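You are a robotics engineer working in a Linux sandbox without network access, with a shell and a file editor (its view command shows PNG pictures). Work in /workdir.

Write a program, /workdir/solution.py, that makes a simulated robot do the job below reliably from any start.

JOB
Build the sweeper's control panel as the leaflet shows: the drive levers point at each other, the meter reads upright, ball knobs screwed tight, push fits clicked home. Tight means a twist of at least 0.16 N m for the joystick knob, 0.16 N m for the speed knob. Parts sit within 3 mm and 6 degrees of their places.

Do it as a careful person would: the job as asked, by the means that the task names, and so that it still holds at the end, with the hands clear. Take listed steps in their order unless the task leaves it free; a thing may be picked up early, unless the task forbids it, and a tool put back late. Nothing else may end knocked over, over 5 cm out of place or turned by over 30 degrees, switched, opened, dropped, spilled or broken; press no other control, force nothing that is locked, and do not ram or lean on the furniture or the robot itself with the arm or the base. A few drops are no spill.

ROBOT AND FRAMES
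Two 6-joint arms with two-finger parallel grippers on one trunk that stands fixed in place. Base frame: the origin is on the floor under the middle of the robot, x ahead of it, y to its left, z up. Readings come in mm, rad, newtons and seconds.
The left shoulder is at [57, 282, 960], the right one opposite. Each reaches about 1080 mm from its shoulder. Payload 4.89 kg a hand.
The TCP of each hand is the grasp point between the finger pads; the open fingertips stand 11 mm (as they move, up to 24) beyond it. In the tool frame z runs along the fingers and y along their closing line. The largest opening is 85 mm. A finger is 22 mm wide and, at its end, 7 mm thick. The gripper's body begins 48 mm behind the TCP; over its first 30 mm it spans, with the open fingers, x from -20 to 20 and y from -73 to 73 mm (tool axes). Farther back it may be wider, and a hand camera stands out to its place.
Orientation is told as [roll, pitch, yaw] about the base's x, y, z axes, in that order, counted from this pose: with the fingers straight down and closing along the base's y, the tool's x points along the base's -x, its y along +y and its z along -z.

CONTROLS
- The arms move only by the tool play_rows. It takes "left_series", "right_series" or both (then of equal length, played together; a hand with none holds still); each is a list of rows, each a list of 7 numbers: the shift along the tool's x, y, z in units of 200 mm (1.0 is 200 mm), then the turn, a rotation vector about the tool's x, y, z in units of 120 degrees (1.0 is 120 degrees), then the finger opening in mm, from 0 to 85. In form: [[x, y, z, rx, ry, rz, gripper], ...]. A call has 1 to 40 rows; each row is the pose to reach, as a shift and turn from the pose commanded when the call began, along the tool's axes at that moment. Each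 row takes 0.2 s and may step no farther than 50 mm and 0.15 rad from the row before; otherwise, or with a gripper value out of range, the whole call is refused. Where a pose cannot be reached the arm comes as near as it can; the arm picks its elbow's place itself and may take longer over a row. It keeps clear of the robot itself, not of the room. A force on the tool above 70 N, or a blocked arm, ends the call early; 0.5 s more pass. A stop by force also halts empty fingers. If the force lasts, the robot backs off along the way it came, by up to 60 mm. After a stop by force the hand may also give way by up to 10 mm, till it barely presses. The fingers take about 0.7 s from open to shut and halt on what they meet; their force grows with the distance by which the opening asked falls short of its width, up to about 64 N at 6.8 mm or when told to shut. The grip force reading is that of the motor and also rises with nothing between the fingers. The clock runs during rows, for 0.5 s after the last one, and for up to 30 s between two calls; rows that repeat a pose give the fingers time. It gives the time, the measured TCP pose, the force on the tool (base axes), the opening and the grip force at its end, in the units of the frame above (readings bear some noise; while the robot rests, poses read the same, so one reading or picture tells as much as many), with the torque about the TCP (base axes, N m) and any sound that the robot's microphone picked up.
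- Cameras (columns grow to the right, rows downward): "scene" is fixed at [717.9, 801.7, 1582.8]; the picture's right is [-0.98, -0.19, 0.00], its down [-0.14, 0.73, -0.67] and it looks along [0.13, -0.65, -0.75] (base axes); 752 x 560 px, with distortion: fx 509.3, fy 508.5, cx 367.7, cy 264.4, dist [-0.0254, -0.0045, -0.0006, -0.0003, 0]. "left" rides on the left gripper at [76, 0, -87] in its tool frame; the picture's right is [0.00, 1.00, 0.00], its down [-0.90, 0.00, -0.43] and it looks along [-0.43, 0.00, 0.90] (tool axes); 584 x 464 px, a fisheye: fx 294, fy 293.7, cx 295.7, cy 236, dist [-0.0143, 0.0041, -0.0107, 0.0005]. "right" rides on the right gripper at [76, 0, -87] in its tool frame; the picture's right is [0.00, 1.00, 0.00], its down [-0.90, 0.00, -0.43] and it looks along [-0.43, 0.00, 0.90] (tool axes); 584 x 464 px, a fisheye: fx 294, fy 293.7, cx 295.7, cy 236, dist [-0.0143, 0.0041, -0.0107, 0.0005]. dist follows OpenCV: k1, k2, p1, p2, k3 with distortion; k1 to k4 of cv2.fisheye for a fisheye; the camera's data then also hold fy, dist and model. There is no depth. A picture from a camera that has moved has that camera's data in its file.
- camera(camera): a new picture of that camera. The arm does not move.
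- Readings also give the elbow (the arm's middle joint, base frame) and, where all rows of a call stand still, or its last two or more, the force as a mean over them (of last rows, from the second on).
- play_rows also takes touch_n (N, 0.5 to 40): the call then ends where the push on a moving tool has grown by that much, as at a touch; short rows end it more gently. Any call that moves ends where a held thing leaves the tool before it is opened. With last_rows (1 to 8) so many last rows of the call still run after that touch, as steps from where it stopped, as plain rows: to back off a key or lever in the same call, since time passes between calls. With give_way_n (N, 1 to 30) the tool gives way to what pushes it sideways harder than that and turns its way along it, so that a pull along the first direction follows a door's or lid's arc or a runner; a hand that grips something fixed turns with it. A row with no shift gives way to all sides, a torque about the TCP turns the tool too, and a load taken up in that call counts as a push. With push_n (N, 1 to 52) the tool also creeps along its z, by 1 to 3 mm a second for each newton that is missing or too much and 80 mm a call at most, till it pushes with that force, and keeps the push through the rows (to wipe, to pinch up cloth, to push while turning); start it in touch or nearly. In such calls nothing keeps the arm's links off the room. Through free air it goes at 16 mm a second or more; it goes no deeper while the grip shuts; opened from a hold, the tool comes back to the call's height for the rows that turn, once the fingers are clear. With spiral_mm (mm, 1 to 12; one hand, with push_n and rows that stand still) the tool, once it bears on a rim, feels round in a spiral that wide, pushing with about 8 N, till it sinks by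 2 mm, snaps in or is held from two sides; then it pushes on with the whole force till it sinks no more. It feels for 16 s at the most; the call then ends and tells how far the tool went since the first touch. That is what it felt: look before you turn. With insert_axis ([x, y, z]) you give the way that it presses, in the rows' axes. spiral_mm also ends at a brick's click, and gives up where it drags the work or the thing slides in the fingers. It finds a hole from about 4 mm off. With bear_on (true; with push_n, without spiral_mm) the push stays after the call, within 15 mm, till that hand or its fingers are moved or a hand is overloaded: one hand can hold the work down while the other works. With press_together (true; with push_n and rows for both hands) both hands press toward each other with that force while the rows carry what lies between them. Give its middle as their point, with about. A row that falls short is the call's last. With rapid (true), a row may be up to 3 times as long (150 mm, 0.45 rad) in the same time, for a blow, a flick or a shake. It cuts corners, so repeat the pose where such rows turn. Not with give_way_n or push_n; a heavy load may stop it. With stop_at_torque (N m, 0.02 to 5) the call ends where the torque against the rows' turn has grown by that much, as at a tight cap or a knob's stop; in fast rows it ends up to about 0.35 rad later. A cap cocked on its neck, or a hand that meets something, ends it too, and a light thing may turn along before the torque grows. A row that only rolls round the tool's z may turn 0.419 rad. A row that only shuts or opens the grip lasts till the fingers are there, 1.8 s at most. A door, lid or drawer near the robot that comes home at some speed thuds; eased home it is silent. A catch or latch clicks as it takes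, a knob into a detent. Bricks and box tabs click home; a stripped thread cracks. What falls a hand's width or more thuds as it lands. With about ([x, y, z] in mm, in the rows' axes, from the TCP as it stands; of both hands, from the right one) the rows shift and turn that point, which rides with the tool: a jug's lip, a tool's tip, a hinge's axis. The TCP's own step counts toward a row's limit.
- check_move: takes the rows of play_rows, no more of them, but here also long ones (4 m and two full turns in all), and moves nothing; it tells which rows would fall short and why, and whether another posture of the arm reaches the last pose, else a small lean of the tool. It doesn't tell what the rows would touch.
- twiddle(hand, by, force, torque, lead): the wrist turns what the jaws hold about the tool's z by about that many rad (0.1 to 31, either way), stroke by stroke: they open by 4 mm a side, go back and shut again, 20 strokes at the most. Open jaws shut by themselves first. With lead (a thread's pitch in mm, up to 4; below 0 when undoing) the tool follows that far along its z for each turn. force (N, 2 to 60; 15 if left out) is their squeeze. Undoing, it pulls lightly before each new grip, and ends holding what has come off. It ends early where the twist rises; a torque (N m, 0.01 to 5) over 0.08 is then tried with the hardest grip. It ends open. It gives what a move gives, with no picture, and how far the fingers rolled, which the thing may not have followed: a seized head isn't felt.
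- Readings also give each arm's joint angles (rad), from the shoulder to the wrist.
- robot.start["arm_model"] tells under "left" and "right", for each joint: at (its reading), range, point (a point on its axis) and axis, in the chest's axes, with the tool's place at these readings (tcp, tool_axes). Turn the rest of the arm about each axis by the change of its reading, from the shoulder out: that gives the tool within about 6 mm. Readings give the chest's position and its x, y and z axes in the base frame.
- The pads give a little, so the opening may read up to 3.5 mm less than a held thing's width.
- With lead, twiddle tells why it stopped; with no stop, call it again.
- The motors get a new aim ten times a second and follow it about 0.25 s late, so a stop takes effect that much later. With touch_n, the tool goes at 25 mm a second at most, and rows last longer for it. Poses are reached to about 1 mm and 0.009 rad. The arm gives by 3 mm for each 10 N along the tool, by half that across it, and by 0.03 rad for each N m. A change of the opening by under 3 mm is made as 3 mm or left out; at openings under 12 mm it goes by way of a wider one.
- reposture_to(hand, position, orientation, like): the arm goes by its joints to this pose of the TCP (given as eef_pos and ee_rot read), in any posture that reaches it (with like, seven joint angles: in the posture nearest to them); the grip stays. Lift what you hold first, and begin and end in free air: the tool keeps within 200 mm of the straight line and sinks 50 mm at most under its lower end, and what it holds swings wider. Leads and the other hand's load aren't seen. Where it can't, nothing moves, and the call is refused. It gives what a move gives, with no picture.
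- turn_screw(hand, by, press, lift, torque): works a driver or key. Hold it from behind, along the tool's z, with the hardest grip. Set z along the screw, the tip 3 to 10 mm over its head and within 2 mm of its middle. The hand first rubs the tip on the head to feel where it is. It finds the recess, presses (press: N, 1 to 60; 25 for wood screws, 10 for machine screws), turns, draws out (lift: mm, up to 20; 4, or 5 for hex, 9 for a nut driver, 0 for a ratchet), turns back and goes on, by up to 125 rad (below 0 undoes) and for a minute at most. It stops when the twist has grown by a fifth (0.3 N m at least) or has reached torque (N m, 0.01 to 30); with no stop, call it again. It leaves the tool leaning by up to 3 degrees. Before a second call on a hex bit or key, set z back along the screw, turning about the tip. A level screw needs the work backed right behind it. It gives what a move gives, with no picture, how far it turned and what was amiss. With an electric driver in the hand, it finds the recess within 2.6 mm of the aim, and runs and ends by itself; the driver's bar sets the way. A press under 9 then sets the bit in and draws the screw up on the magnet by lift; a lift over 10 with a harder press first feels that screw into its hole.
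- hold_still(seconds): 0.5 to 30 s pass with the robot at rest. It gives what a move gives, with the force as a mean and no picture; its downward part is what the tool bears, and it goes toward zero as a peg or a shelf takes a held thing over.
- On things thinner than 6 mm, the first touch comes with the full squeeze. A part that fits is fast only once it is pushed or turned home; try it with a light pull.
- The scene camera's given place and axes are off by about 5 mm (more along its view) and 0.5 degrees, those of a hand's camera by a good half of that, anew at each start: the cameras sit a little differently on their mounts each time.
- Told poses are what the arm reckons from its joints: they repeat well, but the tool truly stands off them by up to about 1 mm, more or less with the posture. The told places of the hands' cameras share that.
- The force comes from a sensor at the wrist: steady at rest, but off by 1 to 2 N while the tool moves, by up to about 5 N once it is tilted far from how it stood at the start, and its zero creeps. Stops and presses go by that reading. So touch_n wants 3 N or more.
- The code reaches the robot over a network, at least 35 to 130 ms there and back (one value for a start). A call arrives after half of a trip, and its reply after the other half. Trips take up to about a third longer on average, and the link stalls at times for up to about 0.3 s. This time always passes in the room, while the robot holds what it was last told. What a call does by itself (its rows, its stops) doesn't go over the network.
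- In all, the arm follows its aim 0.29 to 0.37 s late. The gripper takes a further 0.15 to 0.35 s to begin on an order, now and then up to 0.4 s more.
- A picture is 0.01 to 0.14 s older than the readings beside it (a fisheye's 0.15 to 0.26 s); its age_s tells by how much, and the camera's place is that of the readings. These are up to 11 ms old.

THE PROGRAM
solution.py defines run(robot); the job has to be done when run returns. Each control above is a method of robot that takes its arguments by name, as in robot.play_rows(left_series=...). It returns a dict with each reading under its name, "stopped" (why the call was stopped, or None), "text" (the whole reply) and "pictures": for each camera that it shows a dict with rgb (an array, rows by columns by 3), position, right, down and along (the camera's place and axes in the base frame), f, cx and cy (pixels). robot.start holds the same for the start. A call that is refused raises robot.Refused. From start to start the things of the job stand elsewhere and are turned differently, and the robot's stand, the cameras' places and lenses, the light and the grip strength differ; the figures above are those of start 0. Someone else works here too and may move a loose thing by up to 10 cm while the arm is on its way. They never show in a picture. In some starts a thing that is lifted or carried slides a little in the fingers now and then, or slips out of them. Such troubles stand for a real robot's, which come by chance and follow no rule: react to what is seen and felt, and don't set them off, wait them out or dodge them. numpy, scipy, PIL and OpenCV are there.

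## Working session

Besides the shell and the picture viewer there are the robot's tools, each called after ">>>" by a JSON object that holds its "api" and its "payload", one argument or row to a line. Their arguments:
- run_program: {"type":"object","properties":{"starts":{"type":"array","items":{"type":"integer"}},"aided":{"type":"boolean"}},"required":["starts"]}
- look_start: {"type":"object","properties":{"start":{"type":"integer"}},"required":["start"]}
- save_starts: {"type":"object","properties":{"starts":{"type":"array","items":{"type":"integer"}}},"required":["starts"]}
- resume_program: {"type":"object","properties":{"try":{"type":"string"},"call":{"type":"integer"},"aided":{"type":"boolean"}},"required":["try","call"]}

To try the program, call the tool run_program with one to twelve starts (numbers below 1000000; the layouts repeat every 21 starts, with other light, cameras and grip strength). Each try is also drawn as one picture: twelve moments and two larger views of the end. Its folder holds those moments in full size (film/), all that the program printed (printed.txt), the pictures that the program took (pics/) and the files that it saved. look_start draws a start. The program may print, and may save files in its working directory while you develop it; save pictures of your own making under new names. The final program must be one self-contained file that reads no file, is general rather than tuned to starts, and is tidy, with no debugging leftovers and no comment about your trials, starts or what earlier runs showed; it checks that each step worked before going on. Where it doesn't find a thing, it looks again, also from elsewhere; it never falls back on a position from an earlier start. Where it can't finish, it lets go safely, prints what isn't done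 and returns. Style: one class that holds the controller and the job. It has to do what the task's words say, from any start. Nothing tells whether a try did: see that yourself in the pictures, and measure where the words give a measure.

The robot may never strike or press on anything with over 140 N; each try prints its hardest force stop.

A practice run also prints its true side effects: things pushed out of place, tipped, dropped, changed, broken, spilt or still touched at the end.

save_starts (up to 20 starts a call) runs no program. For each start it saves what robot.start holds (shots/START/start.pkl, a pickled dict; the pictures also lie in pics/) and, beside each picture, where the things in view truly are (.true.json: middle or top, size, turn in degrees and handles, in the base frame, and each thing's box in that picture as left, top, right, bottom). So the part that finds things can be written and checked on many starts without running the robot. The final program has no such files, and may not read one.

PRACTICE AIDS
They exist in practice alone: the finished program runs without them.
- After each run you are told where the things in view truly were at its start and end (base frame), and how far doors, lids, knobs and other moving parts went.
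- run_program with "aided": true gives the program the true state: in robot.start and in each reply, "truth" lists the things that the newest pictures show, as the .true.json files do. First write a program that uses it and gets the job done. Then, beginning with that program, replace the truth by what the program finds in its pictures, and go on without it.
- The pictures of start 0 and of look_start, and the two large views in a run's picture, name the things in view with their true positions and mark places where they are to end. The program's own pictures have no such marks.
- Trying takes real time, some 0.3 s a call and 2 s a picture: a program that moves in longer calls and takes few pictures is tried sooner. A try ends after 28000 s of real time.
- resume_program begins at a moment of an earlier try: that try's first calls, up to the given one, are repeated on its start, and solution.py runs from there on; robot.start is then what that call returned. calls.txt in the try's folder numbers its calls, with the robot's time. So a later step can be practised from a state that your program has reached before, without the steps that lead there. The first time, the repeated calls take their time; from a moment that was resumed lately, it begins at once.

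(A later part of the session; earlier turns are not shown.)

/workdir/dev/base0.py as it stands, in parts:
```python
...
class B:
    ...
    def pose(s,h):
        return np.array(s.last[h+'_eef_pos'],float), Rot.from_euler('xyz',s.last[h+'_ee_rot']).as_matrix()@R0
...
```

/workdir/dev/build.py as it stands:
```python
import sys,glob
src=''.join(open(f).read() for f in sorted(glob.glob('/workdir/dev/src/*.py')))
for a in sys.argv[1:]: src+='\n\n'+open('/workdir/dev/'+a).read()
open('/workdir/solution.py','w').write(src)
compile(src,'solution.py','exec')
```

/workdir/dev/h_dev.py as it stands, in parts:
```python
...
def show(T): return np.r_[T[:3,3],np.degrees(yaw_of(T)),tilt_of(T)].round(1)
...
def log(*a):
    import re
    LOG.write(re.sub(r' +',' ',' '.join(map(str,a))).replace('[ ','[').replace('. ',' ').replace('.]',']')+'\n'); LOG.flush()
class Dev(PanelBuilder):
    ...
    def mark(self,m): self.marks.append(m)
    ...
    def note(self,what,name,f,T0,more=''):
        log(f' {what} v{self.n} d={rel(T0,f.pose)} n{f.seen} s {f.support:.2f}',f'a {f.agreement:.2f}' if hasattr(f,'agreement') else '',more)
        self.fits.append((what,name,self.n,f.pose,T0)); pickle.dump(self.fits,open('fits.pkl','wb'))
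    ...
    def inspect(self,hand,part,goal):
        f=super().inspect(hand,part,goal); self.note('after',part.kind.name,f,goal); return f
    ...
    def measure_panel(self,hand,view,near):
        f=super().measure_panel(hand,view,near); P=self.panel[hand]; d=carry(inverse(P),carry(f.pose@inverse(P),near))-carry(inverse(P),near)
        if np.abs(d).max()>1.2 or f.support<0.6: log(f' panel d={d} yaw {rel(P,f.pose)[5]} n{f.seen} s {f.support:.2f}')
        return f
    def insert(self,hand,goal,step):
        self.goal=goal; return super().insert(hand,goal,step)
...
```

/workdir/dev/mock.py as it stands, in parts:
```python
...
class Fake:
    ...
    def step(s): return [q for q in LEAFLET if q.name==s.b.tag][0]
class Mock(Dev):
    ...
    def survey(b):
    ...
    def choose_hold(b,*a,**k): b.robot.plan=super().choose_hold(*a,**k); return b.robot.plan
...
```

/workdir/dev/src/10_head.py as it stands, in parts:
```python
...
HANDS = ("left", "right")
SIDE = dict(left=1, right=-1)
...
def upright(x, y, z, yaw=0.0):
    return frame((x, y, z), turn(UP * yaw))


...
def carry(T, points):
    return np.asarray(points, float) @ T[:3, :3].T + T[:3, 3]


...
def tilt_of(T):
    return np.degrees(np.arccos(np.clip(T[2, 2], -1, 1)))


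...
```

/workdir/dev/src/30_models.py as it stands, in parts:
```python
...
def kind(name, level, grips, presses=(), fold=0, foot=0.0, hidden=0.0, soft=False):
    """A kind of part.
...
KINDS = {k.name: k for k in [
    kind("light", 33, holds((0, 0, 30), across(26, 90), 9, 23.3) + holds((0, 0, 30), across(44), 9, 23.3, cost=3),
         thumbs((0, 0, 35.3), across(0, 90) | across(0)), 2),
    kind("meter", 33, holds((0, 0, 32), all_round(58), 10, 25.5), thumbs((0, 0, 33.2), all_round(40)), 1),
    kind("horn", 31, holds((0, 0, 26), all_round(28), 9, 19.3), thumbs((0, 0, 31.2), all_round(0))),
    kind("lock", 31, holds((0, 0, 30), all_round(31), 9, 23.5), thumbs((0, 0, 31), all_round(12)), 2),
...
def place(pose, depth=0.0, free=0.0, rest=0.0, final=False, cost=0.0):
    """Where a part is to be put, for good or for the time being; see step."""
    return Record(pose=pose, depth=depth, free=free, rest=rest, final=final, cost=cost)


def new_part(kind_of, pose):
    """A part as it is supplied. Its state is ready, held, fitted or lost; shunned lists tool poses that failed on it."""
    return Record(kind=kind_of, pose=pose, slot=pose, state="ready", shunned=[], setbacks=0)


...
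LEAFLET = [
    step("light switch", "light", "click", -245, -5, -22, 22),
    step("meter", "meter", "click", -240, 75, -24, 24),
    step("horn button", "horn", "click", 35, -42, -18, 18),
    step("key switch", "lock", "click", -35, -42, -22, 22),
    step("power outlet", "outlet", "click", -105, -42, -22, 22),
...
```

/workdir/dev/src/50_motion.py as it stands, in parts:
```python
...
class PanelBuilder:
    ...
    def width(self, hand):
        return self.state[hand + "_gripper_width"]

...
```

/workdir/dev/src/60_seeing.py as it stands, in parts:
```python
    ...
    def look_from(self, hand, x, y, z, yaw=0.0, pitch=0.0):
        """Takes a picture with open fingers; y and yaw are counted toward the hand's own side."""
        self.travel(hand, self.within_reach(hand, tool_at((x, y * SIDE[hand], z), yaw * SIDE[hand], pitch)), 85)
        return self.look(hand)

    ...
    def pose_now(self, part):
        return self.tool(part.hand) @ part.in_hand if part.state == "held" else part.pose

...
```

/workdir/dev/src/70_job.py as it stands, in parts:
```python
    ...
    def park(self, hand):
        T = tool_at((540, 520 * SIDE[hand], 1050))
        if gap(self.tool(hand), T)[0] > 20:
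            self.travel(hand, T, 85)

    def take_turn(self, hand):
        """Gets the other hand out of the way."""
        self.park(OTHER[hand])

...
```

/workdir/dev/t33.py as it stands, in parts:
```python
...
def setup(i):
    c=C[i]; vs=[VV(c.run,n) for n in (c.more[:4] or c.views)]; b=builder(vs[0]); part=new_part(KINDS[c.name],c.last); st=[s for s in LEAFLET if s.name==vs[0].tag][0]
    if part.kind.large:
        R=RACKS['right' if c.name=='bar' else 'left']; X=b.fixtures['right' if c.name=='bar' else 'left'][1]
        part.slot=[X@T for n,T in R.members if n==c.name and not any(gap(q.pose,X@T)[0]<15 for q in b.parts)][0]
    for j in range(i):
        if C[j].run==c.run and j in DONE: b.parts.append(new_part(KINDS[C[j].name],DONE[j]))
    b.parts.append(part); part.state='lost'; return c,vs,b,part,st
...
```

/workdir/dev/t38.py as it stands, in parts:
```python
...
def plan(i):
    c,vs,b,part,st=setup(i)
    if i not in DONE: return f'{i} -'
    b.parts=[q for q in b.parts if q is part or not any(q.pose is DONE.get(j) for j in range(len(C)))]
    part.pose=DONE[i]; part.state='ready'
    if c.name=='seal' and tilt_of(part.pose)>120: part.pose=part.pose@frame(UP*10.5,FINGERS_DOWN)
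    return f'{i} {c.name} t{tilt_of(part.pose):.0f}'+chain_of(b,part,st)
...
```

```bash
cd /workdir/dev/src; cat 60_seeing*
```

```text
    # ------------------------------------------------------------ seeing

    def look(self, hand):
        picture = self.robot.camera(camera=hand)["pictures"][hand]
        return make_view(picture, self.tool(hand), self.width(hand), self.mount[hand], self.white[hand])

    def look_from(self, hand, x, y, z, yaw=0.0, pitch=0.0):
        """Takes a picture with open fingers; y and yaw are counted toward the hand's own side."""
        self.travel(hand, self.within_reach(hand, tool_at((x, y * SIDE[hand], z), yaw * SIDE[hand], pitch)), 85)
        return self.look(hand)

    def viewpoints(self, hand, point, count=3, leans=(25, 35, 45, 55), distances=(230, 290, 360)):
        """Free poses from which a hand sees a point, from sides as different as can be had."""
        things, options, chosen = self.obstacles(hand), [], []
        for heading, lean, distance in product(range(-135, 136, 15), leans, distances):
            T = gazing(point, heading, lean, distance)
            if self.reaches(hand, T, 10) and clearance(self.hand_spheres(hand, T, 85), things) > 20:
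                cost = (lean - leans[0]) / 3 + (distance - distances[0]) / 6 + abs(heading) / 40
                options.append(Record(pose=T, sight=tool_at(point, heading, lean)[:3, 2], cost=cost, heading=heading))

        def merit(option):
            return min([np.degrees(np.arccos(min(1, option.sight @ other.sight))) for other in chosen] + [55]) - option.cost

        while options and len(chosen) < count:
            chosen.append(max(options, key=merit))
        return [option.pose for option in sorted(chosen, key=lambda option: option.heading)]

    def look_round(self, hand, point, **options):
        """Takes pictures of a point from several sides."""
        self.take_turn(hand)
        views = []
        for T in self.viewpoints(hand, point, **options):
            self.travel(hand, T, 85)
            views.append(self.look(hand))
        return views

    def find_panel(self, hand):
        """Finds the panel and, by turning over it, how the hand's camera sits."""
        for x, y, z in (830, 150, 950), (760, 60, 1020), (860, 250, 1020):
            views = [self.look_from(hand, x, y, z)]
            rough = spot_panel(views[0])
            self.white[hand] = panel_colour(views[0], rough)
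            balance(views[0], self.white[hand])
            if fit_mount(views, rough)[0].support > 0.6:
                self.panel[hand] = rough
                break
        else:
            raise Trouble("the panel is not to be seen")
        x, y = carry(rough, (-SIDE[hand] * 80, -10, 0))[:2] * (1, SIDE[hand])
        views += [self.look_from(hand, x - 20, y + 70, 950, -100), self.look_from(hand, x - 20, y + 70, 950, 90),
                  self.look_from(hand, x, y, 865)]
        fit, self.mount[hand] = fit_mount(views, rough)
        self.panel[hand] = fit.pose
        return views

    def blinds(self, hand, views, part, T=None):
        """For each view what could be taken for a part, or hide it at a pose; without one, wherever it lies."""
        things = [(PANEL_STEMS, self.panel[hand]), (PANEL_TOP, self.panel[hand]),
                  *((other.kind.body, self.pose_now(other)) for other in self.parts
                    if other is not part and other.state != "lost")]
        colours = {*part.kind.body.colours}
        colours |= {mark for mark, colour in (("hole", "black"), ("label", "white")) if colour in colours}

        def counts(view, piece, X):
            if piece.colour in (*colours, "hole", "label", "grey") or T is None:
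                return piece.colour in colours or piece.colour not in ("hole", "label", "grey")
            eye, middle = carry(inverse(X), [view.pose[:3, 3], carry(T, part.kind.body.middle)])
            return np.linalg.norm(piece.points - eye, axis=1).min() < np.linalg.norm(middle - eye)

        return [hidden_by(view, things, partial(counts, view)) for view in views]

    def pose_now(self, part):
        return self.tool(part.hand) @ part.in_hand if part.state == "held" else part.pose

    def middle_of(self, part):
        return carry(self.pose_now(part), part.kind.body.middle)

    @staticmethod
    def sightings(views, kind, low, high, count=4):
        """Where parts of a kind stand on the bench between two corners, each with its merit."""
        body, found = sunk(kind.body, kind.hidden), []
        yaws = np.radians(np.arange(-180, 0, 15)) if kind.fold and kind.name != "lock" else [-np.pi / 2]
        for rough in candidates(views, body, BENCH_Z + kind.foot, kind.level, yaws, low, high, count):
            fit = fit_pose(views, body, rough, freedoms(4, 4, tip=3 * (kind.foot > 0), yaw=6 * (len(yaws) > 1)))
            merit = fit.support * min(1, fit.seen / 25) * min(1, 0.45 + agreement(views, body, fit.pose))
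            found.append(Record(kind=kind, pose=fit.pose, merit=merit))
        return found

    def find_rack(self, hand, views):
        """Finds the rack on a hand's side by what stands in it."""
        rack = RACKS[hand]
        low, high = np.sort([(700, SIDE[hand] * -60), (1350, SIDE[hand] * 800)], axis=0)
        whole = sunk(group([(SHAPES[name], T) for name, T in rack.members]), 42)
        pair = group([(SHAPES[name], T) for name, T in rack.members[:2]])
        fits = [fit_pose(views, whole, rough, freedoms(6, 6, yaw=3), (12, 6, 3, 2), spacing=6.0) for rough in
                candidates(views, pair, BENCH_Z, rack.level, np.radians(np.arange(-135, -44, 3)), low, high, 4)]
        best = max(fits, key=lambda fit: fit.support * fit.seen, default=None)
        if best is None or best.support < 0.45:
            return False
        self.fixtures[hand] = rack.body, best.pose
        self.parts += [new_part(KINDS[name], best.pose @ T) for name, T in rack.members]
        return True

    def missing(self):
        """The kinds of loose parts that have not been found, once for each part."""
        names = [step.kind.name for step in LEAFLET]
        for part in self.parts:
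            names.remove(part.kind.name)
        return [KINDS[name] for name in names if name not in ("lever", "rest", "bar")]

    def find_loose(self, views):
        """Enters the missing parts that these pictures show; views has a list of them for each hand."""
        kinds, found = {kind.name: kind for kind in self.missing()}.values(), []
        for hand, some in views.items():
            things = [(PANEL_BOX, self.panel[hand])] + [(part.kind.body, self.pose_now(part)) for part in self.parts]
            masked = [Record(**{**vars(view), "blind": hidden_by(view, things)}) for view in some]
            low, high = np.sort([(580, SIDE[hand] * -100), (1150, SIDE[hand] * 720)], axis=0)
            found += [sighting for kind in kinds for sighting in self.sightings(masked, kind, low, high)]
        for sighting in sorted(found, key=lambda sighting: -sighting.merit):
            taken = any(gap(sighting.pose, part.pose)[0] < 22 for part in self.parts)
            if sighting.merit > 0.45 and not taken and any(kind is sighting.kind for kind in self.missing()):
                self.parts.append(new_part(sighting.kind, sighting.pose))
                self.note_block(self.parts[-1])

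    def note_block(self, part):
        """A key that stands upright on the bench stands in its block."""
        if part.kind.name == "key" and tilt_of(part.pose) < 12 and part.pose[2, 3] < BENCH_Z + 12:
            self.fixtures["key"] = KEY_BLOCK, upright(*part.pose[:2, 3], BENCH_Z, yaw_of(part.pose))
            part.slot = part.pose

    def survey(self):
        """Finds the panel, the racks and the loose parts."""
        views = {}
        for hand in HANDS:
            self.take_turn(hand)
            views[hand] = self.find_panel(hand)[:1]
            for spots in RACK_LOOKS[hand]:
                views[hand] += [self.look_from(hand, *spot) for spot in spots]
                if self.find_rack(hand, views[hand]):
                    break
            views[hand] = views[hand][1:] + [self.look_from(hand, *spot) for spot in BENCH_LOOKS[hand]]
        self.find_loose(views)
        for kind in self.missing():
            self.parts.append(new_part(kind, upright(*SEARCH_SPOTS[0])))
            self.parts[-1].state = "lost"

    def find_lying(self, hand, views, part, step, point, reach):
        """The best fit of a part that may lie in any way within reach of a point, also in its slot or its place."""
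        kind, panel, boxes = part.kind, self.panel[hand], self.boxes(hand)
        body = among(shining(kind.body), boxes)
        ground = relief(boxes, [(*carry(panel, (x, y, 0))[:2], radius) for x, y, radius in HOLES])
        rate_points, rate_poses = rater(views, self.blinds(hand, views, part), body, boxes, ground)
        low, high = np.maximum(point[:2] - reach, BENCH_CORNERS[0]), np.minimum(point[:2] + reach, BENCH_CORNERS[1])
        guesses = [(T, freedoms(1, 1, 4, 3, 4), 1.1) for T in [part.slot] * (kind.hidden > 0) + [
            shifted(T, UP * rise) for T in spun(panel @ step.place, 8 if kind.name == "meter" else 1)
            for rise in (0, step.depth / 2)] if gap(T, frame(point))[0] < reach + 100]
        for poses in search(body, rate_points, rate_poses, ground, low, high):
            guesses += [(T, freedoms(3, 3, 3, 8, 8), 1.0) for T in poses]
            guesses += [(resting_near(carry(poses[0], body.middle), lie, rate_poses, relief(boxes)),
                         freedoms(3, 3, 0.3, 1, 8), 1.2) for lie in lies(body)[:1 if kind.ball else None]]
        fits, reaches = [], (16, 12, 8) * kind.large + (6, 4, 3, 2)
        for T, freedom, odds in guesses:
            blinds = self.blinds(hand, views, part, T)
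            fit = fit_pose(views, body, T, freedom, reaches, blinds, spacing=3 + 3 * kind.large)
            colour = agreement(views, body, fit.pose, blinds)
            fit.merit = odds * fit.support * (0.3 + 0.7 * colour) * min(1, fit.seen / (35 + 0.45 * body.size))
            fits.append(fit)
        return max(fits, key=lambda fit: fit.merit)

    def seek(self, part, step):
        """Looks for a lost part where it was last, and then all over the bench."""
        kind, best, last = part.kind, Record(merit=0.0), self.middle_of(part)
        last[2] = min(last[2], PANEL_Z)
        for point in [last, *sorted(np.array(SEARCH_SPOTS, float), key=lambda spot: np.linalg.norm(spot - last))]:
            hand = self.hands_for(point)[0]
            views = self.look_round(hand, point)
            if len(views) < 2:
                continue
            fit = self.find_lying(hand, views, part, step, point, 160 + kind.body.size / 2)
            if fit.merit > 0.15 and (fit.merit < 0.6 or kind.ball):
                point = carry(fit.pose, kind.body.middle)
                hand, part.pose, part.state = self.hands_for(point)[0], fit.pose, "ready"
                try:
                    views = self.look_round(hand, point, **({} if kind.large else CLOSE_LOOKS)) or views
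                finally:
                    part.state = "lost"
                fit = self.find_lying(hand, views, part, step, point, 15 + kind.body.size / 2)
            if kind.ball:
                fit.pose = turned_to_hole(views, kind, carry(fit.pose, UP * kind.level))[0]
            best = max(best, fit, key=lambda found: found.merit)
            if best.merit > (0.25 if kind.name == "lock" else 0.38):
                break
        if best.merit < 0.2:
            raise Trouble("it is not to be found")
        if kind.name == "seal" and tilt_of(best.pose) > 120:
            best.pose = best.pose @ frame(UP * kind.body.high[2], FINGERS_DOWN)
        part.pose, part.state = best.pose, "ready"
        self.note_block(part)

    def measure(self, hand, part, views):
        """Fits a part whose pose is roughly known to the pictures."""
        kind, standing = part.kind, tilt_of(part.pose) < 12
        body, blinds = among(kind.body, self.boxes(hand)), self.blinds(hand, views, part, part.pose)
        freedom = freedoms(3, 3, tip=2 * (kind.foot > 0 and standing), yaw=4 * (kind.fold > 0 or not standing))
        pivot = carry(part.pose, (0, 0, kind.hidden) if standing else kind.body.middle)
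        fit = fit_pose(views, body, part.pose, freedom, (10, 5, 3, 2), blinds, pivot)
        if kind.name == "meter" and standing:
            fit = fit_pose(views, body, turned_to_mark(views[-1], fit.pose), freedom, (5, 3, 2), blinds, pivot)
        if kind.name == "lock" and standing:
            fit.pose = turned_to_slot(views[-1], fit.pose)
        fit.agreement = agreement(views, body, fit.pose, blinds)
        return fit

    def measure_in_hand(self, hand, views):
        """Fits the held part to pictures; it may have slid in the fingers or turned between them."""
        part, R = self.held[hand], self.tool(hand)[:3, :3]
        T = self.pose_now(part)
        pivot, blinds = carry(T, part.hold.point), self.blinds(hand, views, part, T)
        spin = T[:3, 0] if part.kind.name in ("rest", "bar") else T[:3, 2] * 2 * (part.kind.fold > 0)

        def guess(slid, tipped, shifts, turns, reach, doubt):
            freedom = np.block([[R * shifts, np.zeros((3, 4))], [np.zeros((3, 3)), R * turns, spin[:, None]]])
            start = nudged(T, np.r_[-slid * (UP - R[:, 1] * R[2, 1]), tipped * R[:, 1]], pivot)
            found = fit_pose(views, part.kind.body, start, freedom, (reach, reach // 2, 3, 2), blinds, pivot)
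            found.merit, found.moved = found.support - doubt * (1 if found.seen > 25 else 9), doubt > 0
            return found

        firm, loose = ((1.5, 0.7, 1.0), (0.5, 1.0, 0.5), 10), ((4, 0.5, 4), (0.5, 8, 0.5), 20)
        fits = [guess(0, 0, *firm, 0), guess(4.5, 0, *firm, 0.12), guess(9, 0, *firm, 0.18), guess(0, 0, *loose, 0.3)]
        if len(views) > 1:
            fits += [guess(slid, tipped, (4, 1, 4), (2, 6, 2), 10, 0.01) for slid in (0, 8, 16) for tipped in range(-24, 25, 8)]
        fit = max(fits, key=lambda found: found.merit)
        if part.kind.name == "lock" and R[:, 2] @ T[:3, 2] < -0.9:
            fit.pose = turned_to_slot(views[0], fit.pose)
        return fit

    def side_views(self, hand):
        """A picture of what a hand holds, taken by the other hand if that has room for it."""
        other, point = OTHER[hand], self.middle_of(self.held[hand])
        mine = self.hand_spheres(hand, self.tool(hand), self.width(hand))
        for lean, heading, distance in product((60, 50), (50, 65, 80), (360, 430)):
            T = gazing(point, SIDE[hand] * heading, lean, distance)
            spheres = self.hand_spheres(other, T, 85)
            apart = np.linalg.norm(spheres[:, None, :3] - mine[:, :3], axis=2) - spheres[:, 3:] - mine[:, 3]
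            if self.reaches(other, T, 10) and apart.min() > 70 and clearance(spheres, self.obstacles(other)) > 20:
                self.travel(other, T, 85)
                view = self.look(other)
                self.park(other)
                view.pose = self.panel[hand] @ inverse(self.panel[other]) @ view.pose
                for hull in gripper_hulls(self.width(hand)):
                    draw_hull(view.blind, view, carry(self.tool(hand), hull))
                view.blind = cv2.dilate(view.blind, np.ones((5, 5), np.uint8))
                return [view]
        return []

    def measure_panel(self, hand, view, near):
        """Fits the panel to a picture; the result is at its best near the given point."""
        things = [(PANEL_STEMS, self.panel[hand])] + [(part.kind.body, self.pose_now(part)) for part in self.parts
                                                      if part.state != "lost"]
        return fit_pose([view], PANEL_TOP, self.panel[hand], freedoms(1.5, 1.5, yaw=0.3), (5, 3, 2),
                        [hidden_by(view, things)], near, 4.0)
```

```bash
cd /workdir/dev/src; cat 70_job*
```

```text
    # ------------------------------------------------------------ handling

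    def park(self, hand):
        T = tool_at((540, 520 * SIDE[hand], 1050))
        if gap(self.tool(hand), T)[0] > 20:
            self.travel(hand, T, 85)

    def take_turn(self, hand):
        """Gets the other hand out of the way."""
        self.park(OTHER[hand])

    @staticmethod
    def hands_for(point):
        return HANDS if point[1] > 0 else HANDS[::-1]

    def pick_up(self, part, step):
        """Takes a part by a hold that suits where it goes; returns the plan."""
        for _ in range(3):
            plan = self.plan_for(part, step)
            hand, hold = plan.hand, plan.hold
            standoff = self.standoff(part.kind, hold)
            self.take_turn(hand)
            part.shunned.append(part.pose @ hold.pose)
            self.travel(hand, backed(part.pose @ hold.pose, standoff), hold.width + PICK_SLACK)
            fit = self.measure(hand, part, [self.look(hand)])
            if fit.support < (0.25 if fit.agreement > 0.85 else 0.4) and fit.seen > 15:
                raise Trouble("it is not where it was")
            part.shunned.pop()
            distance, angle = gap(fit.pose, part.pose)
            part.pose = fit.pose
            if distance < 6 and angle < 10 and self.reaches(hand, part.pose @ hold.pose, 0):
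                break
        if gap(part.pose, part.slot)[0] < 8:
            part.slot = part.pose
        T, rise, squash = part.pose @ hold.pose, self.way_out(part), 6 * part.kind.soft
        part.shunned.append(T)
        self.settle(hand, backed(T, standoff), 1.5)
        if not self.slide(hand, T):
            raise Trouble("the fingers met something on their way to it")
        self.settle(hand, T, 0.8)
        self.grip(hand, hold.width - 9 - squash)
        if not self.gripping(hand) or not -6 - 1.5 * squash < self.width(hand) - hold.width < 3.5:
            raise Trouble(f"the fingers closed to {self.width(hand):.0f} mm on it")
        part.shunned.pop()
        part.hand, part.hold, self.held[hand] = hand, hold, part
        part.state, part.in_hand = "held", inverse(self.tool(hand)) @ part.pose
        part.in_hand[1, 3] -= carry(part.in_hand, hold.point)[1]
        plan.stuck = not any(self.slide(hand, shifted(T, UP * rise), 20.0) for _ in range(2))
        return plan

    def let_go(self, hand, state):
        part = self.held[hand]
        part.pose, part.state, self.held[hand] = self.pose_now(part), state, None
        self.grip(hand, part.hold.width + DROP_SLACK)
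        self.withdraw(hand, self.standoff(part.kind, part.hold))

    def withdraw(self, hand, distance):
        self.slide(hand, self.within_reach(hand, backed(self.tool(hand), distance)), 12.0)

    def lower(self, hand, distance, touch):
        self.slide(hand, shifted(self.tool(hand), -UP * distance), touch)

    def hover(self, hand, spot):
        """The tool pose in which the held part hangs over a place."""
        part = self.held[hand]
        return shifted(spot.pose, UP * (spot.depth + 12 + 8 * part.kind.large)) @ inverse(part.in_hand)

    def aim(self, hand, spot, doubtful):
        """Brings the held part over a place and looks at both; returns the place as seen from there."""
        part = self.held[hand]
        self.travel(hand, self.within_reach(hand, self.hover(hand, spot)))
        views = [self.look(hand)]
        fit = self.measure_in_hand(hand, views)
        if part.kind.large and spot.depth and (doubtful or fit.moved or fit.support < 0.75):
            fit = self.measure_in_hand(hand, views + self.side_views(hand))
        if fit.support > 0.4 and not part.kind.soft:
            part.in_hand = inverse(self.tool(hand)) @ fit.pose
        if spot.final:
            fit = self.measure_panel(hand, views[0], spot.pose[:3, 3])
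            if fit.support > 0.4:
                return Record(**{**vars(spot), "pose": fit.pose @ inverse(self.panel[hand]) @ spot.pose})
        return spot

    def insert(self, hand, spot):
        """Lowers the held part into a place, feeling for it where it bears on a rim; tells whether it went in."""
        part = self.held[hand]

        def short():
            return self.pose_now(part)[2, 3] - spot.pose[2, 3] - spot.rest

        enough = min((spot.depth - spot.rest) / 2, 6 + spot.free) if spot.depth else 12
        T = spot.pose @ inverse(part.in_hand)
        self.follow(hand, [shifted(T, UP * (spot.depth + 6))])
        self.slide(hand, shifted(T, UP * (spot.rest - 6)), 5.0 if spot.depth else 3.5)
        spirals = 0
        while short() > enough:
            before = short()
            self.lower(hand, before + 6, 9.0)
            if short() > max(before - 1.5, enough):
                if spirals == 2:
                    return False
                spirals += 1
                self.play(hand, [self.tool(hand)] * 3, push_n=10, spiral_mm=2 + 2 * spirals,
                          insert_axis=[float(x) for x in -self.tool(hand)[2, :3]])
        if spot.depth or short() > 2:
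            self.lower(hand, short() + 6, 8.0 if spot.depth else 3.5)
        return True

    def put(self, hand, spot, doubtful=False):
        """Brings the held part into a place and keeps hold of it; returns the place as it was seen."""
        for attempt in range(3):
            seen = self.aim(hand, spot, doubtful or attempt > 0)
            if self.insert(hand, seen):
                return seen
            self.slide(hand, self.hover(hand, seen), 20.0)
        raise Trouble("it does not go in")

    def set_aside(self, hand):
        """Sets the held part down on the bench, or back into its block, and lets go of it."""
        part = self.held[hand]
        hold, twist = Record(**{**vars(part.hold), "pose": inverse(part.in_hand)}), self.twist_and_spare(hand, self.tool(hand))[0]
        for places in (self.slots(part) if part.kind.hidden else [], self.stands(part),
                       self.lays(part, hold, self.free_spots(part))):
            spot = self.choose_place(hand, part, part.hold, places, np.degrees(twist))[1]
            if spot is not None:
                if self.insert(hand, self.aim(hand, spot, True)):
                    self.let_go(hand, "lost")
                    return
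                self.slide(hand, self.hover(hand, spot), 20.0)

    def release(self, hand):
        """Lowers the held part till it bears on something, and lets go of it."""
        self.lower(hand, 200, 4.0)
        self.let_go(hand, "lost")

    def back_off(self, hand):
        if self.opening[hand] < 85:
            self.grip(hand, max(self.opening[hand], self.width(hand) + DROP_SLACK * self.gripping(hand)))
            self.withdraw(hand, 35)

    def clear_up(self):
        """After a trouble, sets down what is held and draws the hands back."""
        for hand in HANDS:
            for action in self.set_aside, self.release:
                if self.held[hand] is not None:
                    self.attempt(action, hand)
            self.attempt(self.back_off, hand)

    def attempt(self, action, *arguments):
        """Runs an action; returns what kept it from its end, or None."""
        try:
            action(*arguments)
        except (Trouble, self.robot.Refused, ValueError, IndexError) as trouble:
            return trouble
        return None

    # ------------------------------------------------------------ fitting

    def press_on(self, part):
        """Presses a part home with the fingertips; tells whether it clicked."""
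        for hand, press in product(self.hands_for(part.pose[:3, 3]), sorted(part.kind.presses, key=lambda press: press.cost)):
            T = part.pose @ press.pose
            if (all(self.reaches(hand, shifted(T, UP * z)) for z in (-16, 20))
                    and abs(self.twist_and_spare(hand, T)[0]) < 1.7
                    and clearance(self.hand_spheres(hand, T, press.width), self.obstacles(hand, part)) > 3):
                self.take_turn(hand)
                self.travel(hand, shifted(T, UP * 20))
                self.grip(hand, press.width)
                self.slide(hand, shifted(T, -UP * 6), 4.0)
                clicked = self.push(hand, 52, 8.0)
                self.slide(hand, shifted(T, UP * 25), 12.0)
                return clicked
        return False

    def screw_tight(self, hand):
        """Turns a knob down its thread till the twist has risen; tells whether it has."""
        for _ in range(5):
            stopped = self.call("twiddle", hand=hand, by=31, force=25, torque=KNOB_TWIST, lead=1.25)["stopped"]
            if stopped:
                return "torque asked for" in stopped
        return False

    def fasten(self, hand, step):
        """Screws or pushes the held part home; tells whether that worked."""
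        if step.fastening == "screw":
            return self.screw_tight(hand)
        if step.fastening == "click":
            return self.push(hand, 46, 1.0)
        if not step.free:
            self.push(hand, 12, 8.0)
        return True

    def inspect(self, hand, part):
        """Fits a part that should sit at its place to a new picture."""
        view, body = self.look(hand), among(part.kind.body, self.boxes(hand))
        return fit_pose([view], body, part.pose, freedoms(1, 1, 4, 1, 2 * (part.kind.fold > 0)), (10, 5, 3, 2),
                        self.blinds(hand, [view], part, part.pose))

    def sits(self, hand, T, step, slack=0.0):
        """Whether a pose is that of a step's place."""
        for goal in self.goals(hand, step):
            off = inverse(goal.pose) @ T
            turned = gap(goal.pose, T)[1] if step.kind.fold else tilt_of(off)
            if np.hypot(*off[:2, 3]) < 3 + slack and abs(off[2, 3]) < 3 + slack and turned < 5 + slack:
                return True
        return False

    def install(self, part, step, plan):
        """Puts the held part into its place, makes it fast and checks that."""
        hand = plan.hand
        if plan.stuck:
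            spot = min(self.goals(hand, step), key=lambda goal: gap(goal.pose, part.pose)[1])
        else:
            spot = self.put(hand, plan.place, tilt_of(part.pose) > 6)
        fast = self.fasten(hand, step)
        self.let_go(hand, "ready")
        part.pose = spot.pose
        if step.fastening != "click" or not self.clicked():
            fit = self.inspect(hand, part)
            if (step.fastening != "click" or part.kind.large) and (
                    fit.support < 0.5 or not self.sits(hand, fit.pose, step, 0.5 if fast else 4)):
                raise Trouble("it does not sit in its place")
        if not (self.press_on(part) if step.fastening == "click" and not self.clicked() else fast or self.clicked()):
            raise Trouble("it is not fast")
        part.state = "fitted"

    def advance(self, part, step):
        """Takes a part up once, and fits it or leaves it in a better pose for that."""
        if part.state == "lost":
            self.seek(part, step)
            if step.fastening == "plain" and self.sits(self.hands_for(part.pose[:3, 3])[0], part.pose, step):
                part.state = "fitted"
                return
        plan = self.pick_up(part, step)
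        if plan.stuck and not self.sits(plan.hand, part.pose, step, step.depth):
            part.shunned.append(part.pose @ plan.hold.pose)
            self.let_go(plan.hand, "lost")
            raise Trouble("it is stuck")
        if plan.place.final or plan.stuck:
            self.install(part, step, plan)
        else:
            seen = self.put(plan.hand, plan.place, True)
            self.let_go(plan.hand, "ready" if tilt_of(seen.pose) < 5 else "lost")
            part.pose = seen.pose

    def do_step(self, step):
        """Does one step of the leaflet, taking a part up again as often as that needs."""
        self.sounds, trouble = "", None
        free = [part for part in self.parts if part.kind is step.kind and part.state != "fitted"]
        if not free:
            raise Trouble("it is not to be found")
        free.sort(key=lambda part: part.slot[0, 3])
        for _ in range(TRIES):
            part = min(free, key=lambda part: part.setbacks // 3)
            trouble = self.attempt(self.advance, part, step)
            if trouble is not None:
                print(f"{step.name}: {trouble}")
                self.clear_up()
                part.state, part.setbacks = "lost", part.setbacks + 1
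                if step.fastening == "click" and self.clicked():
                    part.state, part.pose = "fitted", self.panel[HANDS[0]] @ step.place
            if part.state == "fitted":
                return
        raise Trouble(trouble or "it does not come into a pose to be fitted from")

    def clicked(self):
        return "snap" in self.sounds

    def build(self):
        """Does the whole job, as far as it goes, and leaves the hands clear."""
        left = list(LEAFLET)
        trouble = self.attempt(self.survey)
        while left and trouble is None:
            trouble = self.attempt(self.do_step, left[0])
            left = left[trouble is None:]
        for hand in HANDS:
            self.attempt(self.park, hand)
        print(f"Not done: {', '.join(step.name for step in left)} ({trouble})" if left else "The panel is built.")


def run(robot):
    PanelBuilder(robot).build()
```

```bash
cd /workdir/dev; cat h_dev.py; echo -------; cat h_exp3.py; echo -------; cat mock.py; echo ------; cat h_exp7.py; cat lg.sh
```

```text
import pickle, traceback, time
np.set_printoptions(precision=1,suppress=True,linewidth=200)
def show(T): return np.r_[T[:3,3],np.degrees(yaw_of(T)),tilt_of(T)].round(1)
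def rel(A,B):
    D=inverse(A)@B; return np.r_[D[:3,3],np.degrees(rotvec_of(D))].round(1)
LOG=open('log.txt','w')
def log(*a):
    import re
    LOG.write(re.sub(r' +',' ',' '.join(map(str,a))).replace('[ ','[').replace('. ',' ').replace('.]',']')+'\n'); LOG.flush()
class Dev(PanelBuilder):
    tag=''; n=0; calls=0; loud=False; fits=[]; goal=None; marks=[]
    def mark(self,m): self.marks.append(m)
    def look(self,hand):
        cam=self.robot.camera; got={}
        class R:
            def camera(_,camera): got.update(cam(camera=camera)); return got
        real,self.robot=self.robot,R()
        try: v=super().look(hand)
        finally: self.robot=real
        self.n+=1; self.calls+=1; v.n=self.n; v.truth=self.truth=got.get('truth')
        pickle.dump(dict(truth=v.truth,hand=hand,tag=self.tag,raw=v.raw,told=v.told,dist=v.dist,focal=v.focal,centre=v.centre,tool=v.tool,width=self.width(hand),mount=self.mount[hand],white=self.white[hand],panel=self.panel[hand],
            fixtures={k:T for k,(_,T) in self.fixtures.items()},call=self.calls,parts=[(p.kind.name,self.pose_now(p),p.state) for p in self.parts]),open(f'v{self.n:03d}.pkl','wb'))
        return v
    def note(self,what,name,f,T0,more=''):
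        log(f' {what} v{self.n} d={rel(T0,f.pose)} n{f.seen} s {f.support:.2f}',f'a {f.agreement:.2f}' if hasattr(f,'agreement') else '',more)
        self.fits.append((what,name,self.n,f.pose,T0)); pickle.dump(self.fits,open('fits.pkl','wb'))
    def measure(self,hand,part,views,*a,**k):
        f=super().measure(hand,part,views,*a,**k); self.note('measure',part.kind.name,f,part.pose); return f
    def inspect(self,hand,part,goal):
        f=super().inspect(hand,part,goal); self.note('after',part.kind.name,f,goal); return f
    def measure_in_hand(self,hand,view):
        T=view.tool@self.held[hand].in_hand; f=super().measure_in_hand(hand,view)
        self.note('inhand',self.held[hand].kind.name,f,T,f'w {self.width(hand)} tilt {180-tilt_of(view.tool):.0f}'+(' SLID' if getattr(self,'both',[f])[0] is not f else '')+str([round(float(q.support),2) for q in self.both])); return f
    def measure_panel(self,hand,view,near):
        f=super().measure_panel(hand,view,near); P=self.panel[hand]; d=carry(inverse(P),carry(f.pose@inverse(P),near))-carry(inverse(P),near)
        if np.abs(d).max()>1.2 or f.support<0.6: log(f' panel d={d} yaw {rel(P,f.pose)[5]} n{f.seen} s {f.support:.2f}')
        return f
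    def insert(self,hand,goal,step):
        self.goal=goal; return super().insert(hand,goal,step)
    def push(self,hand,*a):
        self.peak=0; r=super().push(hand,*a); self.mark(f'p{self.peak:.0f}'); log(' push',a,round(self.peak)); return r
    def press_on(self,part):
        self.mark('T'); log(' thumb'); return super().press_on(part)
    drop=None
    def follow(self,hand,path,opening=None,rest=1):
        if self.drop is not None and self.held[hand] is not None:
            rows,last=[],self.tool(hand)
            for T in path: rows+=self.line(last,T,25.0); last=T
            k=int(self.drop*len(rows)); self.drop=None; first=max(k-2,0)
            if first: super().follow(hand,rows[:first],rest=0)
            self.open_from=k-first; self.mark('forced'); rows=rows[first:k+4]
            self.play(hand,self.line(self.tool(hand),rows[0],48.0)+rows[1:]+rows[-1:]*2)
        super().follow(hand,path,opening,rest)
    open_from=None
    def call(self,control,**a):
        if self.open_from is not None:
            h='left' if 'left_series' in a else 'right'; self.opening[h]=min(85,self.width(h)+16+10*self.held[h].kind.soft)
            for row in a[h+'_series'][self.open_from:]: row[6]=self.opening[h]
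            self.open_from=None
        r=super().call(control,**a); self.calls+=1
        extra=[l.split('; the commanded')[0].replace('the force on the tool changed by as much as was asked','touch').replace('it sank and bears again, or is held from two sides','sank').replace(' hand)',')').replace('tool went since the first touch','went').replace('stopped in row','row') for l in r['text'].splitlines() if not l.startswith(('left_','right_','chest','time')) and 'joints allow' not in l and 'stops so far' not in l]
        h=a.get('hand') or ('left' if 'left_series' in a else 'right'); opts=' '.join(f'{k[:5]}={v:.3g}' for k,v in a.items() if np.isscalar(v) and k!='hand')
        self.peak=max(getattr(self,'peak',0),self.force(h)[2])
        if 'spiral_mm' in a: self.mark('sp')
        for key,m in (('snap','!'),('thud','THUD'),('limit','70N'),('left the tool','DROP'),('crack','CRACK')):
            if key in ' '.join(extra): self.mark(m)
        if extra or self.loud:
            where=rel(self.goal,self.pose_now(self.held[h])) if self.held[h] and self.goal is not None else self.tool(h)[:3,3]
            log(f' [{self.calls} {r["time"]:.0f}s] {control[:4]} {opts} {where} F {self.force(h)} w {self.width(h)} g {r[h+"_grip_force"]}',' | '.join(extra))
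        return r
-------
def run(robot):
    b=Dev(robot); out=[]
    b.survey()
    for h in HANDS: log(h,show(b.panel[h]),b.mount[h])
    if b.missing(): out.append('MISSING '+str([k.name for k in b.missing()]))
    for st in LEAFLET:
        b.tag=st.name; b.marks=[]; log('==',st.name,b.calls,round(b.state['time']))
        for attempt in range(3):
            b.goal=None
            try:
                if not b.fit_part(st): b.mark('NOTFAST')
                break
            except (Trouble,robot.Refused) as e:
                log(' TROUBLE',e); b.mark(f'<{e}>')
                if 'not to be found' in str(e): break
                try: b.clear_up()
                except (Trouble,robot.Refused) as e: log(' TROUBLE2',e); b.mark(f'<<{e}>>')
        out.append(st.kind.name+':'+''.join(b.marks))
    for h in HANDS:
        b.take_turn(h); b.tag='end'; P=b.panel[h]; x,y=carry(P,(-SIDE[h]*230,-10,0))[:2]; b.look_from(h,x-30,y*SIDE[h],1000); b.park(h)
    log('##',' '.join(out)); print(' '.join(out))
-------
import sys,os,pickle,time
os.makedirs('/tmp/mock',exist_ok=True); os.chdir('/tmp/mock'); sys.path.insert(0,'/workdir/dev')
exec(open('/workdir/solution.py').read())
import dv
TR=pickle.load(open('/workdir/dev/truth21.pkl','rb'))
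class Fake:
    class Refused(Exception): pass
    def __init__(s):
        s.start=dict(dv._st); s.st={k:v for k,v in s.start.items() if k not in('pictures','arm_model')}; s.st['text']=''; s.b=None; s.plan=None
    def camera(s,camera):
        p=dict(dv._st['pictures'][camera]); T=s.b.tool(camera)@dv.MOUNT
        p.update(position=T[:3,3],right=T[:3,0],down=T[:3,1],along=T[:3,2]); return dict(pictures={camera:p})
    def twiddle(s,**a): return dict(s.st,stopped='the twist at the wrist rose to the torque asked for',text='')
    def play_rows(s,**a):
        h='left' if 'left_series' in a else 'right'; rows=np.array(a[h+'_series']); b=s.b; stopped=None; text=''
        assert len(rows)<=40; prev=np.eye(4); T0=b.tool(h)
        for r in rows:
            S=frame(r[:3]*200,turn(r[3:6]*np.radians(120))); d,an=gap(prev,S); assert d<=50 and an<=8.59,(d,an); prev=S
        T=T0@S; part=b.held[h]; s.st['time']+=0.2*len(rows)+.6
        if part is not None and b.goal is not None and 'touch_n' in a:
            z=(T@part.in_hand)[2,3]-b.goal[2,3]-s.step().rest
            if z<0: T=shifted(T,-UP*z); stopped='touch'
        if part is not None and len(rows)==4 and part.kind.name not in('outlet','bar'): text='heard: snap'
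        s.st[h+'_eef_pos']=T[:3,3]; s.st[h+'_ee_rot']=Rotation.from_matrix(T[:3,:3]@FINGERS_DOWN).as_euler('xyz')
        w=rows[-1,6]; g=0
        if part is not None and w<part.hold.width+5: w,g=part.hold.width,30
        elif part is not None: pass
        elif s.plan is not None and w<s.plan.hold.width-1 and not b.goal is not None: w,g=s.plan.hold.width,30
        s.st[h+'_gripper_width']=w; s.st[h+'_grip_force']=g
        return dict(s.st,stopped=stopped,text=text)
    def step(s): return [q for q in LEAFLET if q.name==s.b.tag][0]
class Mock(Dev):
    def __init__(b,robot): super().__init__(robot); robot.b=b
    def survey(b):
        T=TR[N]; p=[t for t in T if t['name']=='control panel'][0]; P=upright(*p['centre'][:2],790,np.radians(p['yaw'])); b.panel={h:P for h in HANDS}
        for t in T:
            if t['name'] in dv.NAMES:
                k,X=dv.true_pose(t)
                b.parts.append(Record(kind=KINDS[k],pose=X if KINDS[k].fold else upright(*X[:3,3]),state='loose'))
        for i,k in enumerate(b.missing()): b.parts.append(Record(kind=k,pose=upright(650+75*i,-640,750,-1.3),state='loose'))
        for h,k in zip(HANDS,('lever','bar')):
            X=min([q.pose for q in b.parts if q.kind.name==k],key=lambda X:X[0,3]); b.fixtures[h]=RACKS[h].body,upright(*X[:2,3],750,yaw_of(X))
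        K=[q.pose for q in b.parts if q.kind.name=='key'][0]; b.fixtures['key']=KEY_BLOCK,upright(*K[:2,3],750,yaw_of(K))
    def choose_hold(b,*a,**k): b.robot.plan=super().choose_hold(*a,**k); return b.robot.plan
    def measure(b,hand,part,views):
        f=super().measure(hand,part,views); f.pose=part.pose; f.support=.9; return f
    def measure_in_hand(b,hand,view):
        f=super().measure_in_hand(hand,view); f.pose=b.pose_now(b.held[hand]); return f
    def inspect(b,hand,part,goal):
        f=super().inspect(hand,part,goal); f.pose=goal; f.support=.9; return f
    def measure_panel(b,hand,view,near):
        f=super().measure_panel(hand,view,near); f.pose=b.panel[hand]; f.support=.9; return f
Dev=Mock
for N in map(int,sys.argv[1:]):
    t=time.time(); r=Fake(); run(r); print(N,'sim',round(r.st['time']),'cpu',round(time.time()-t),flush=True)
------
TN={'light':'light switch','meter':'battery meter','horn':'horn button','lock':'key switch','outlet':'power outlet','key':'ignition key','cover':'outlet cover','boot':'joystick boot','seal':'lever seal','speed':'speed knob','joystick':'joystick knob','brake':'brake handle','broom':'broom knob','lever':'drive lever','rest':'hand rest','bar':'grab bar'}
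def run(robot):
    b=Dev(robot); out=[]; seed=int(abs(sum(robot.start['right_eef_pos']))*10); rng=np.random.default_rng(seed); cases=[]
    b.survey()
    for st in LEAFLET:
        name=st.kind.name; b.tag=st.name; b.marks=[]; b.goal=None
        p=0.9 if name in('speed','joystick','lock') else 0.6 if st.kind.hidden>20 else 0.45
        if rng.random()>p: continue
        log('==',st.name,b.calls,round(b.state['time']))
        try:
            part=b.part_for(st); plan=b.pick_up(part,st); h=plan.hand; b.drop=rng.random()**1.3
            b.aim(h,plan.goal,st); b.put_back(h)
        except (Trouble,robot.Refused) as e:
            log(' TROUBLE',e); b.drop=None
            if part.state!='dropped': out.append(f'{name}:<{e}>'); continue
            b.parts=[q for q in b.parts if q is not part]; where=carry(part.pose,part.kind.body.middle); where[2]=780
            try:
                b.withdraw(h,15); h=b.hands_for(part)[0]; vs=b.look_round(h,where)
                tr=[t for v in vs for t in v.truth or [] if t['name']==TN[name] and not any(q.kind is part.kind and np.hypot(*(carry(q.pose,q.kind.body.middle)-t['centre'])[:2])<14 for q in b.parts) and not any(np.hypot(*np.subtract(c['truth']['centre'],t['centre'])[:2])<3 for c in cases if c['truth'])]
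                t=tr[0] if tr else None; more=[]
                if t:
                    c=np.array(t['centre'],float); lo,hi=t['foot_top_z']; s=t['size']
                    if name in('speed','joystick'): more=b.look_round(h,c,count=4,leans=(40,50),distances=(170,200))
                    elif np.hypot(*(c-where)[:2])>70: more=b.look_round(h,c)
                    b.fixtures[st.name]=shape(block('wood',max(s[:2]) if hi-lo>40 else s[0],s[1],lo,hi)),upright(*c[:2],0,np.radians(t['yaw']))
                cases.append(dict(name=name,views=[v.n for v in vs],more=[v.n for v in more],last=part.pose,truth=t)); pickle.dump(cases,open('cases.pkl','wb'))
                out.append(name+(f'{np.hypot(*(c-where)[:2]):.0f}' if t else '?'))
            except (Trouble,robot.Refused) as e: out.append(f'{name}:<<{e}>>')
    print(' '.join(out))
#!/bin/bash
# lg.sh run 'step name'
awk -v s="== $2" 'index($0,"== ")==1{p=(index($0,s)==1)} p' /workdir/runs/$1/log.txt | sed -e 's/row [0-9]* (\(left\|right\)): //; s/the \(left\|right\) went/went/' | cut -c1-${3:-170}
```

```bash
cd /workdir/dev; python - <<'E'
s=open('h_dev.py').read()
a=s.index("    def inspect(self,hand,part,goal):"); b=s.index("    def measure_panel(")
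s=s[:a]+'''    def inspect(self,hand,part):
        f=super().inspect(hand,part); self.note('after',part.kind.name,f,part.pose); return f
    def measure_in_hand(self,hand,views):
        T=self.pose_now(self.held[hand]); f=super().measure_in_hand(hand,views)
        if len(views)>1: self.mark('side')
        self.note('inhand',self.held[hand].kind.name,f,T,f'w {self.width(hand)} tilt {180-tilt_of(views[0].tool):.0f} views {len(views)}'+(' MOVED' if f.moved else '')); return f
    def attempt(self,action,*a):
        t=super().attempt(action,*a)
        if t is not None:
            log(' TROUBLE',action.__name__,repr(t))
            if not isinstance(t,Trouble): log(''.join(traceback.format_tb(t.__traceback__)[-4:])); self.mark('EXC')
        return t
    def plan_for(self,part,step):
        t=time.process_time(); p=super().plan_for(part,step); self.goal=None; T=part.pose@p.hold.pose
        log(f' plan {p.hand} part {show(part.pose)} tool {T[:3,3]} z {T[:3,2]*10} w{p.hold.width} pt{p.hold.point} -> {"GOAL" if p.place.final else "via"} {show(p.place.pose)} depth {p.place.depth} cost {p.cost:.0f} cpu {time.process_time()-t:.1f}')
        if not p.place.final: self.mark('via')
        return p
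    def find_lying(self,hand,views,part,step,point,reach):
        t=time.process_time(); f=super().find_lying(hand,views,part,step,point,reach)
        log(f' lying v{[v.n for v in views]} at {point} reach {reach:.0f}: {show(f.pose)} mid {carry(f.pose,part.kind.body.middle)} merit {f.merit:.2f} s {f.support:.2f} n{f.seen} cpu {time.process_time()-t:.0f}')
        self.fits.append(('lying',part.kind.name,[v.n for v in views],f.pose,(point,reach,step.name,part.slot))); pickle.dump(self.fits,open('fits.pkl','wb'))
        return f
    def seek(self,part,step):
        self.mark('seek'); self.goal=None; log(' seek',self.calls); super().seek(part,step); log(' found',show(part.pose))
'''+s[b:]
s=s.replace('''    def insert(self,hand,goal,step):
        self.goal=goal; return super().insert(hand,goal,step)''','''    def insert(self,hand,spot):
        self.goal=spot.pose; return super().insert(hand,spot)
    def aim(self,hand,spot,doubtful):
        if self.drops.get(self.tag): self.drop=self.drops[self.tag].pop(0)
        return super().aim(hand,spot,doubtful)
    drops={}''')
open('h_dev.py','w').write(s)
open('h_exp3.py','w').write('''def setup(b,robot): pass
def run(robot):
    b=Dev(robot); out=[]; setup(b,robot)
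    b.survey()
    for h in HANDS: log(h,show(b.panel[h]),b.mount[h])
    lost=[p.kind.name for p in b.parts if p.state=='lost']
    if lost: out.append('MISSING '+str(lost))
    for st in LEAFLET:
        b.tag=st.name; b.marks=[]; b.goal=None; log('==',st.name,b.calls,round(b.state['time']))
        t=b.attempt(b.do_step,st)
        if t: b.mark(f'<FAILED {t}>')
        out.append(st.kind.name+':'+''.join(b.marks))
    for h in HANDS:
        b.take_turn(h); b.tag='end'; P=b.panel[h]; x,y=carry(P,(-SIDE[h]*230,-10,0))[:2]; b.look_from(h,x-30,y*SIDE[h],1000); b.park(h)
    log('##',' '.join(out)); print(' '.join(out))
''')
m=open('mock.py').read()
m=m.replace("z=(T@part.in_hand)[2,3]-b.goal[2,3]-s.step().rest","z=(T@part.in_hand)[2,3]-b.goal[2,3]-s.plan.place.rest")
m=m.replace("Record(kind=KINDS[k],pose=X if KINDS[k].fold else upright(*X[:3,3]),state='loose')","new_part(KINDS[k],X if KINDS[k].fold else upright(*X[:3,3]))")
m=m.replace("Record(kind=k,pose=upright(650+75*i,-640,750,-1.3),state='loose')","new_part(k,upright(650+75*i,-640,750,-1.3))")
m=m.replace("def choose_hold(b,*a,**k): b.robot.plan=super().choose_hold(*a,**k); return b.robot.plan","def plan_for(b,*a,**k): b.robot.plan=super().plan_for(*a,**k); return b.robot.plan")
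m=m.replace("""    def inspect(b,hand,part,goal):
        f=super().inspect(hand,part,goal); f.pose=goal; f.support=.9; return f""","""    def inspect(b,hand,part):
        f=super().inspect(hand,part); f.pose=part.pose; f.support=.9; return f""")
open('mock.py','w').write(m)
E
python build.py h_dev.py h_exp3.py; export OMP_NUM_THREADS=1 OPENBLAS_NUM_THREADS=1; timeout 550 python mock.py 0 2>&1 | tail -30
```

```text
(no output)
```

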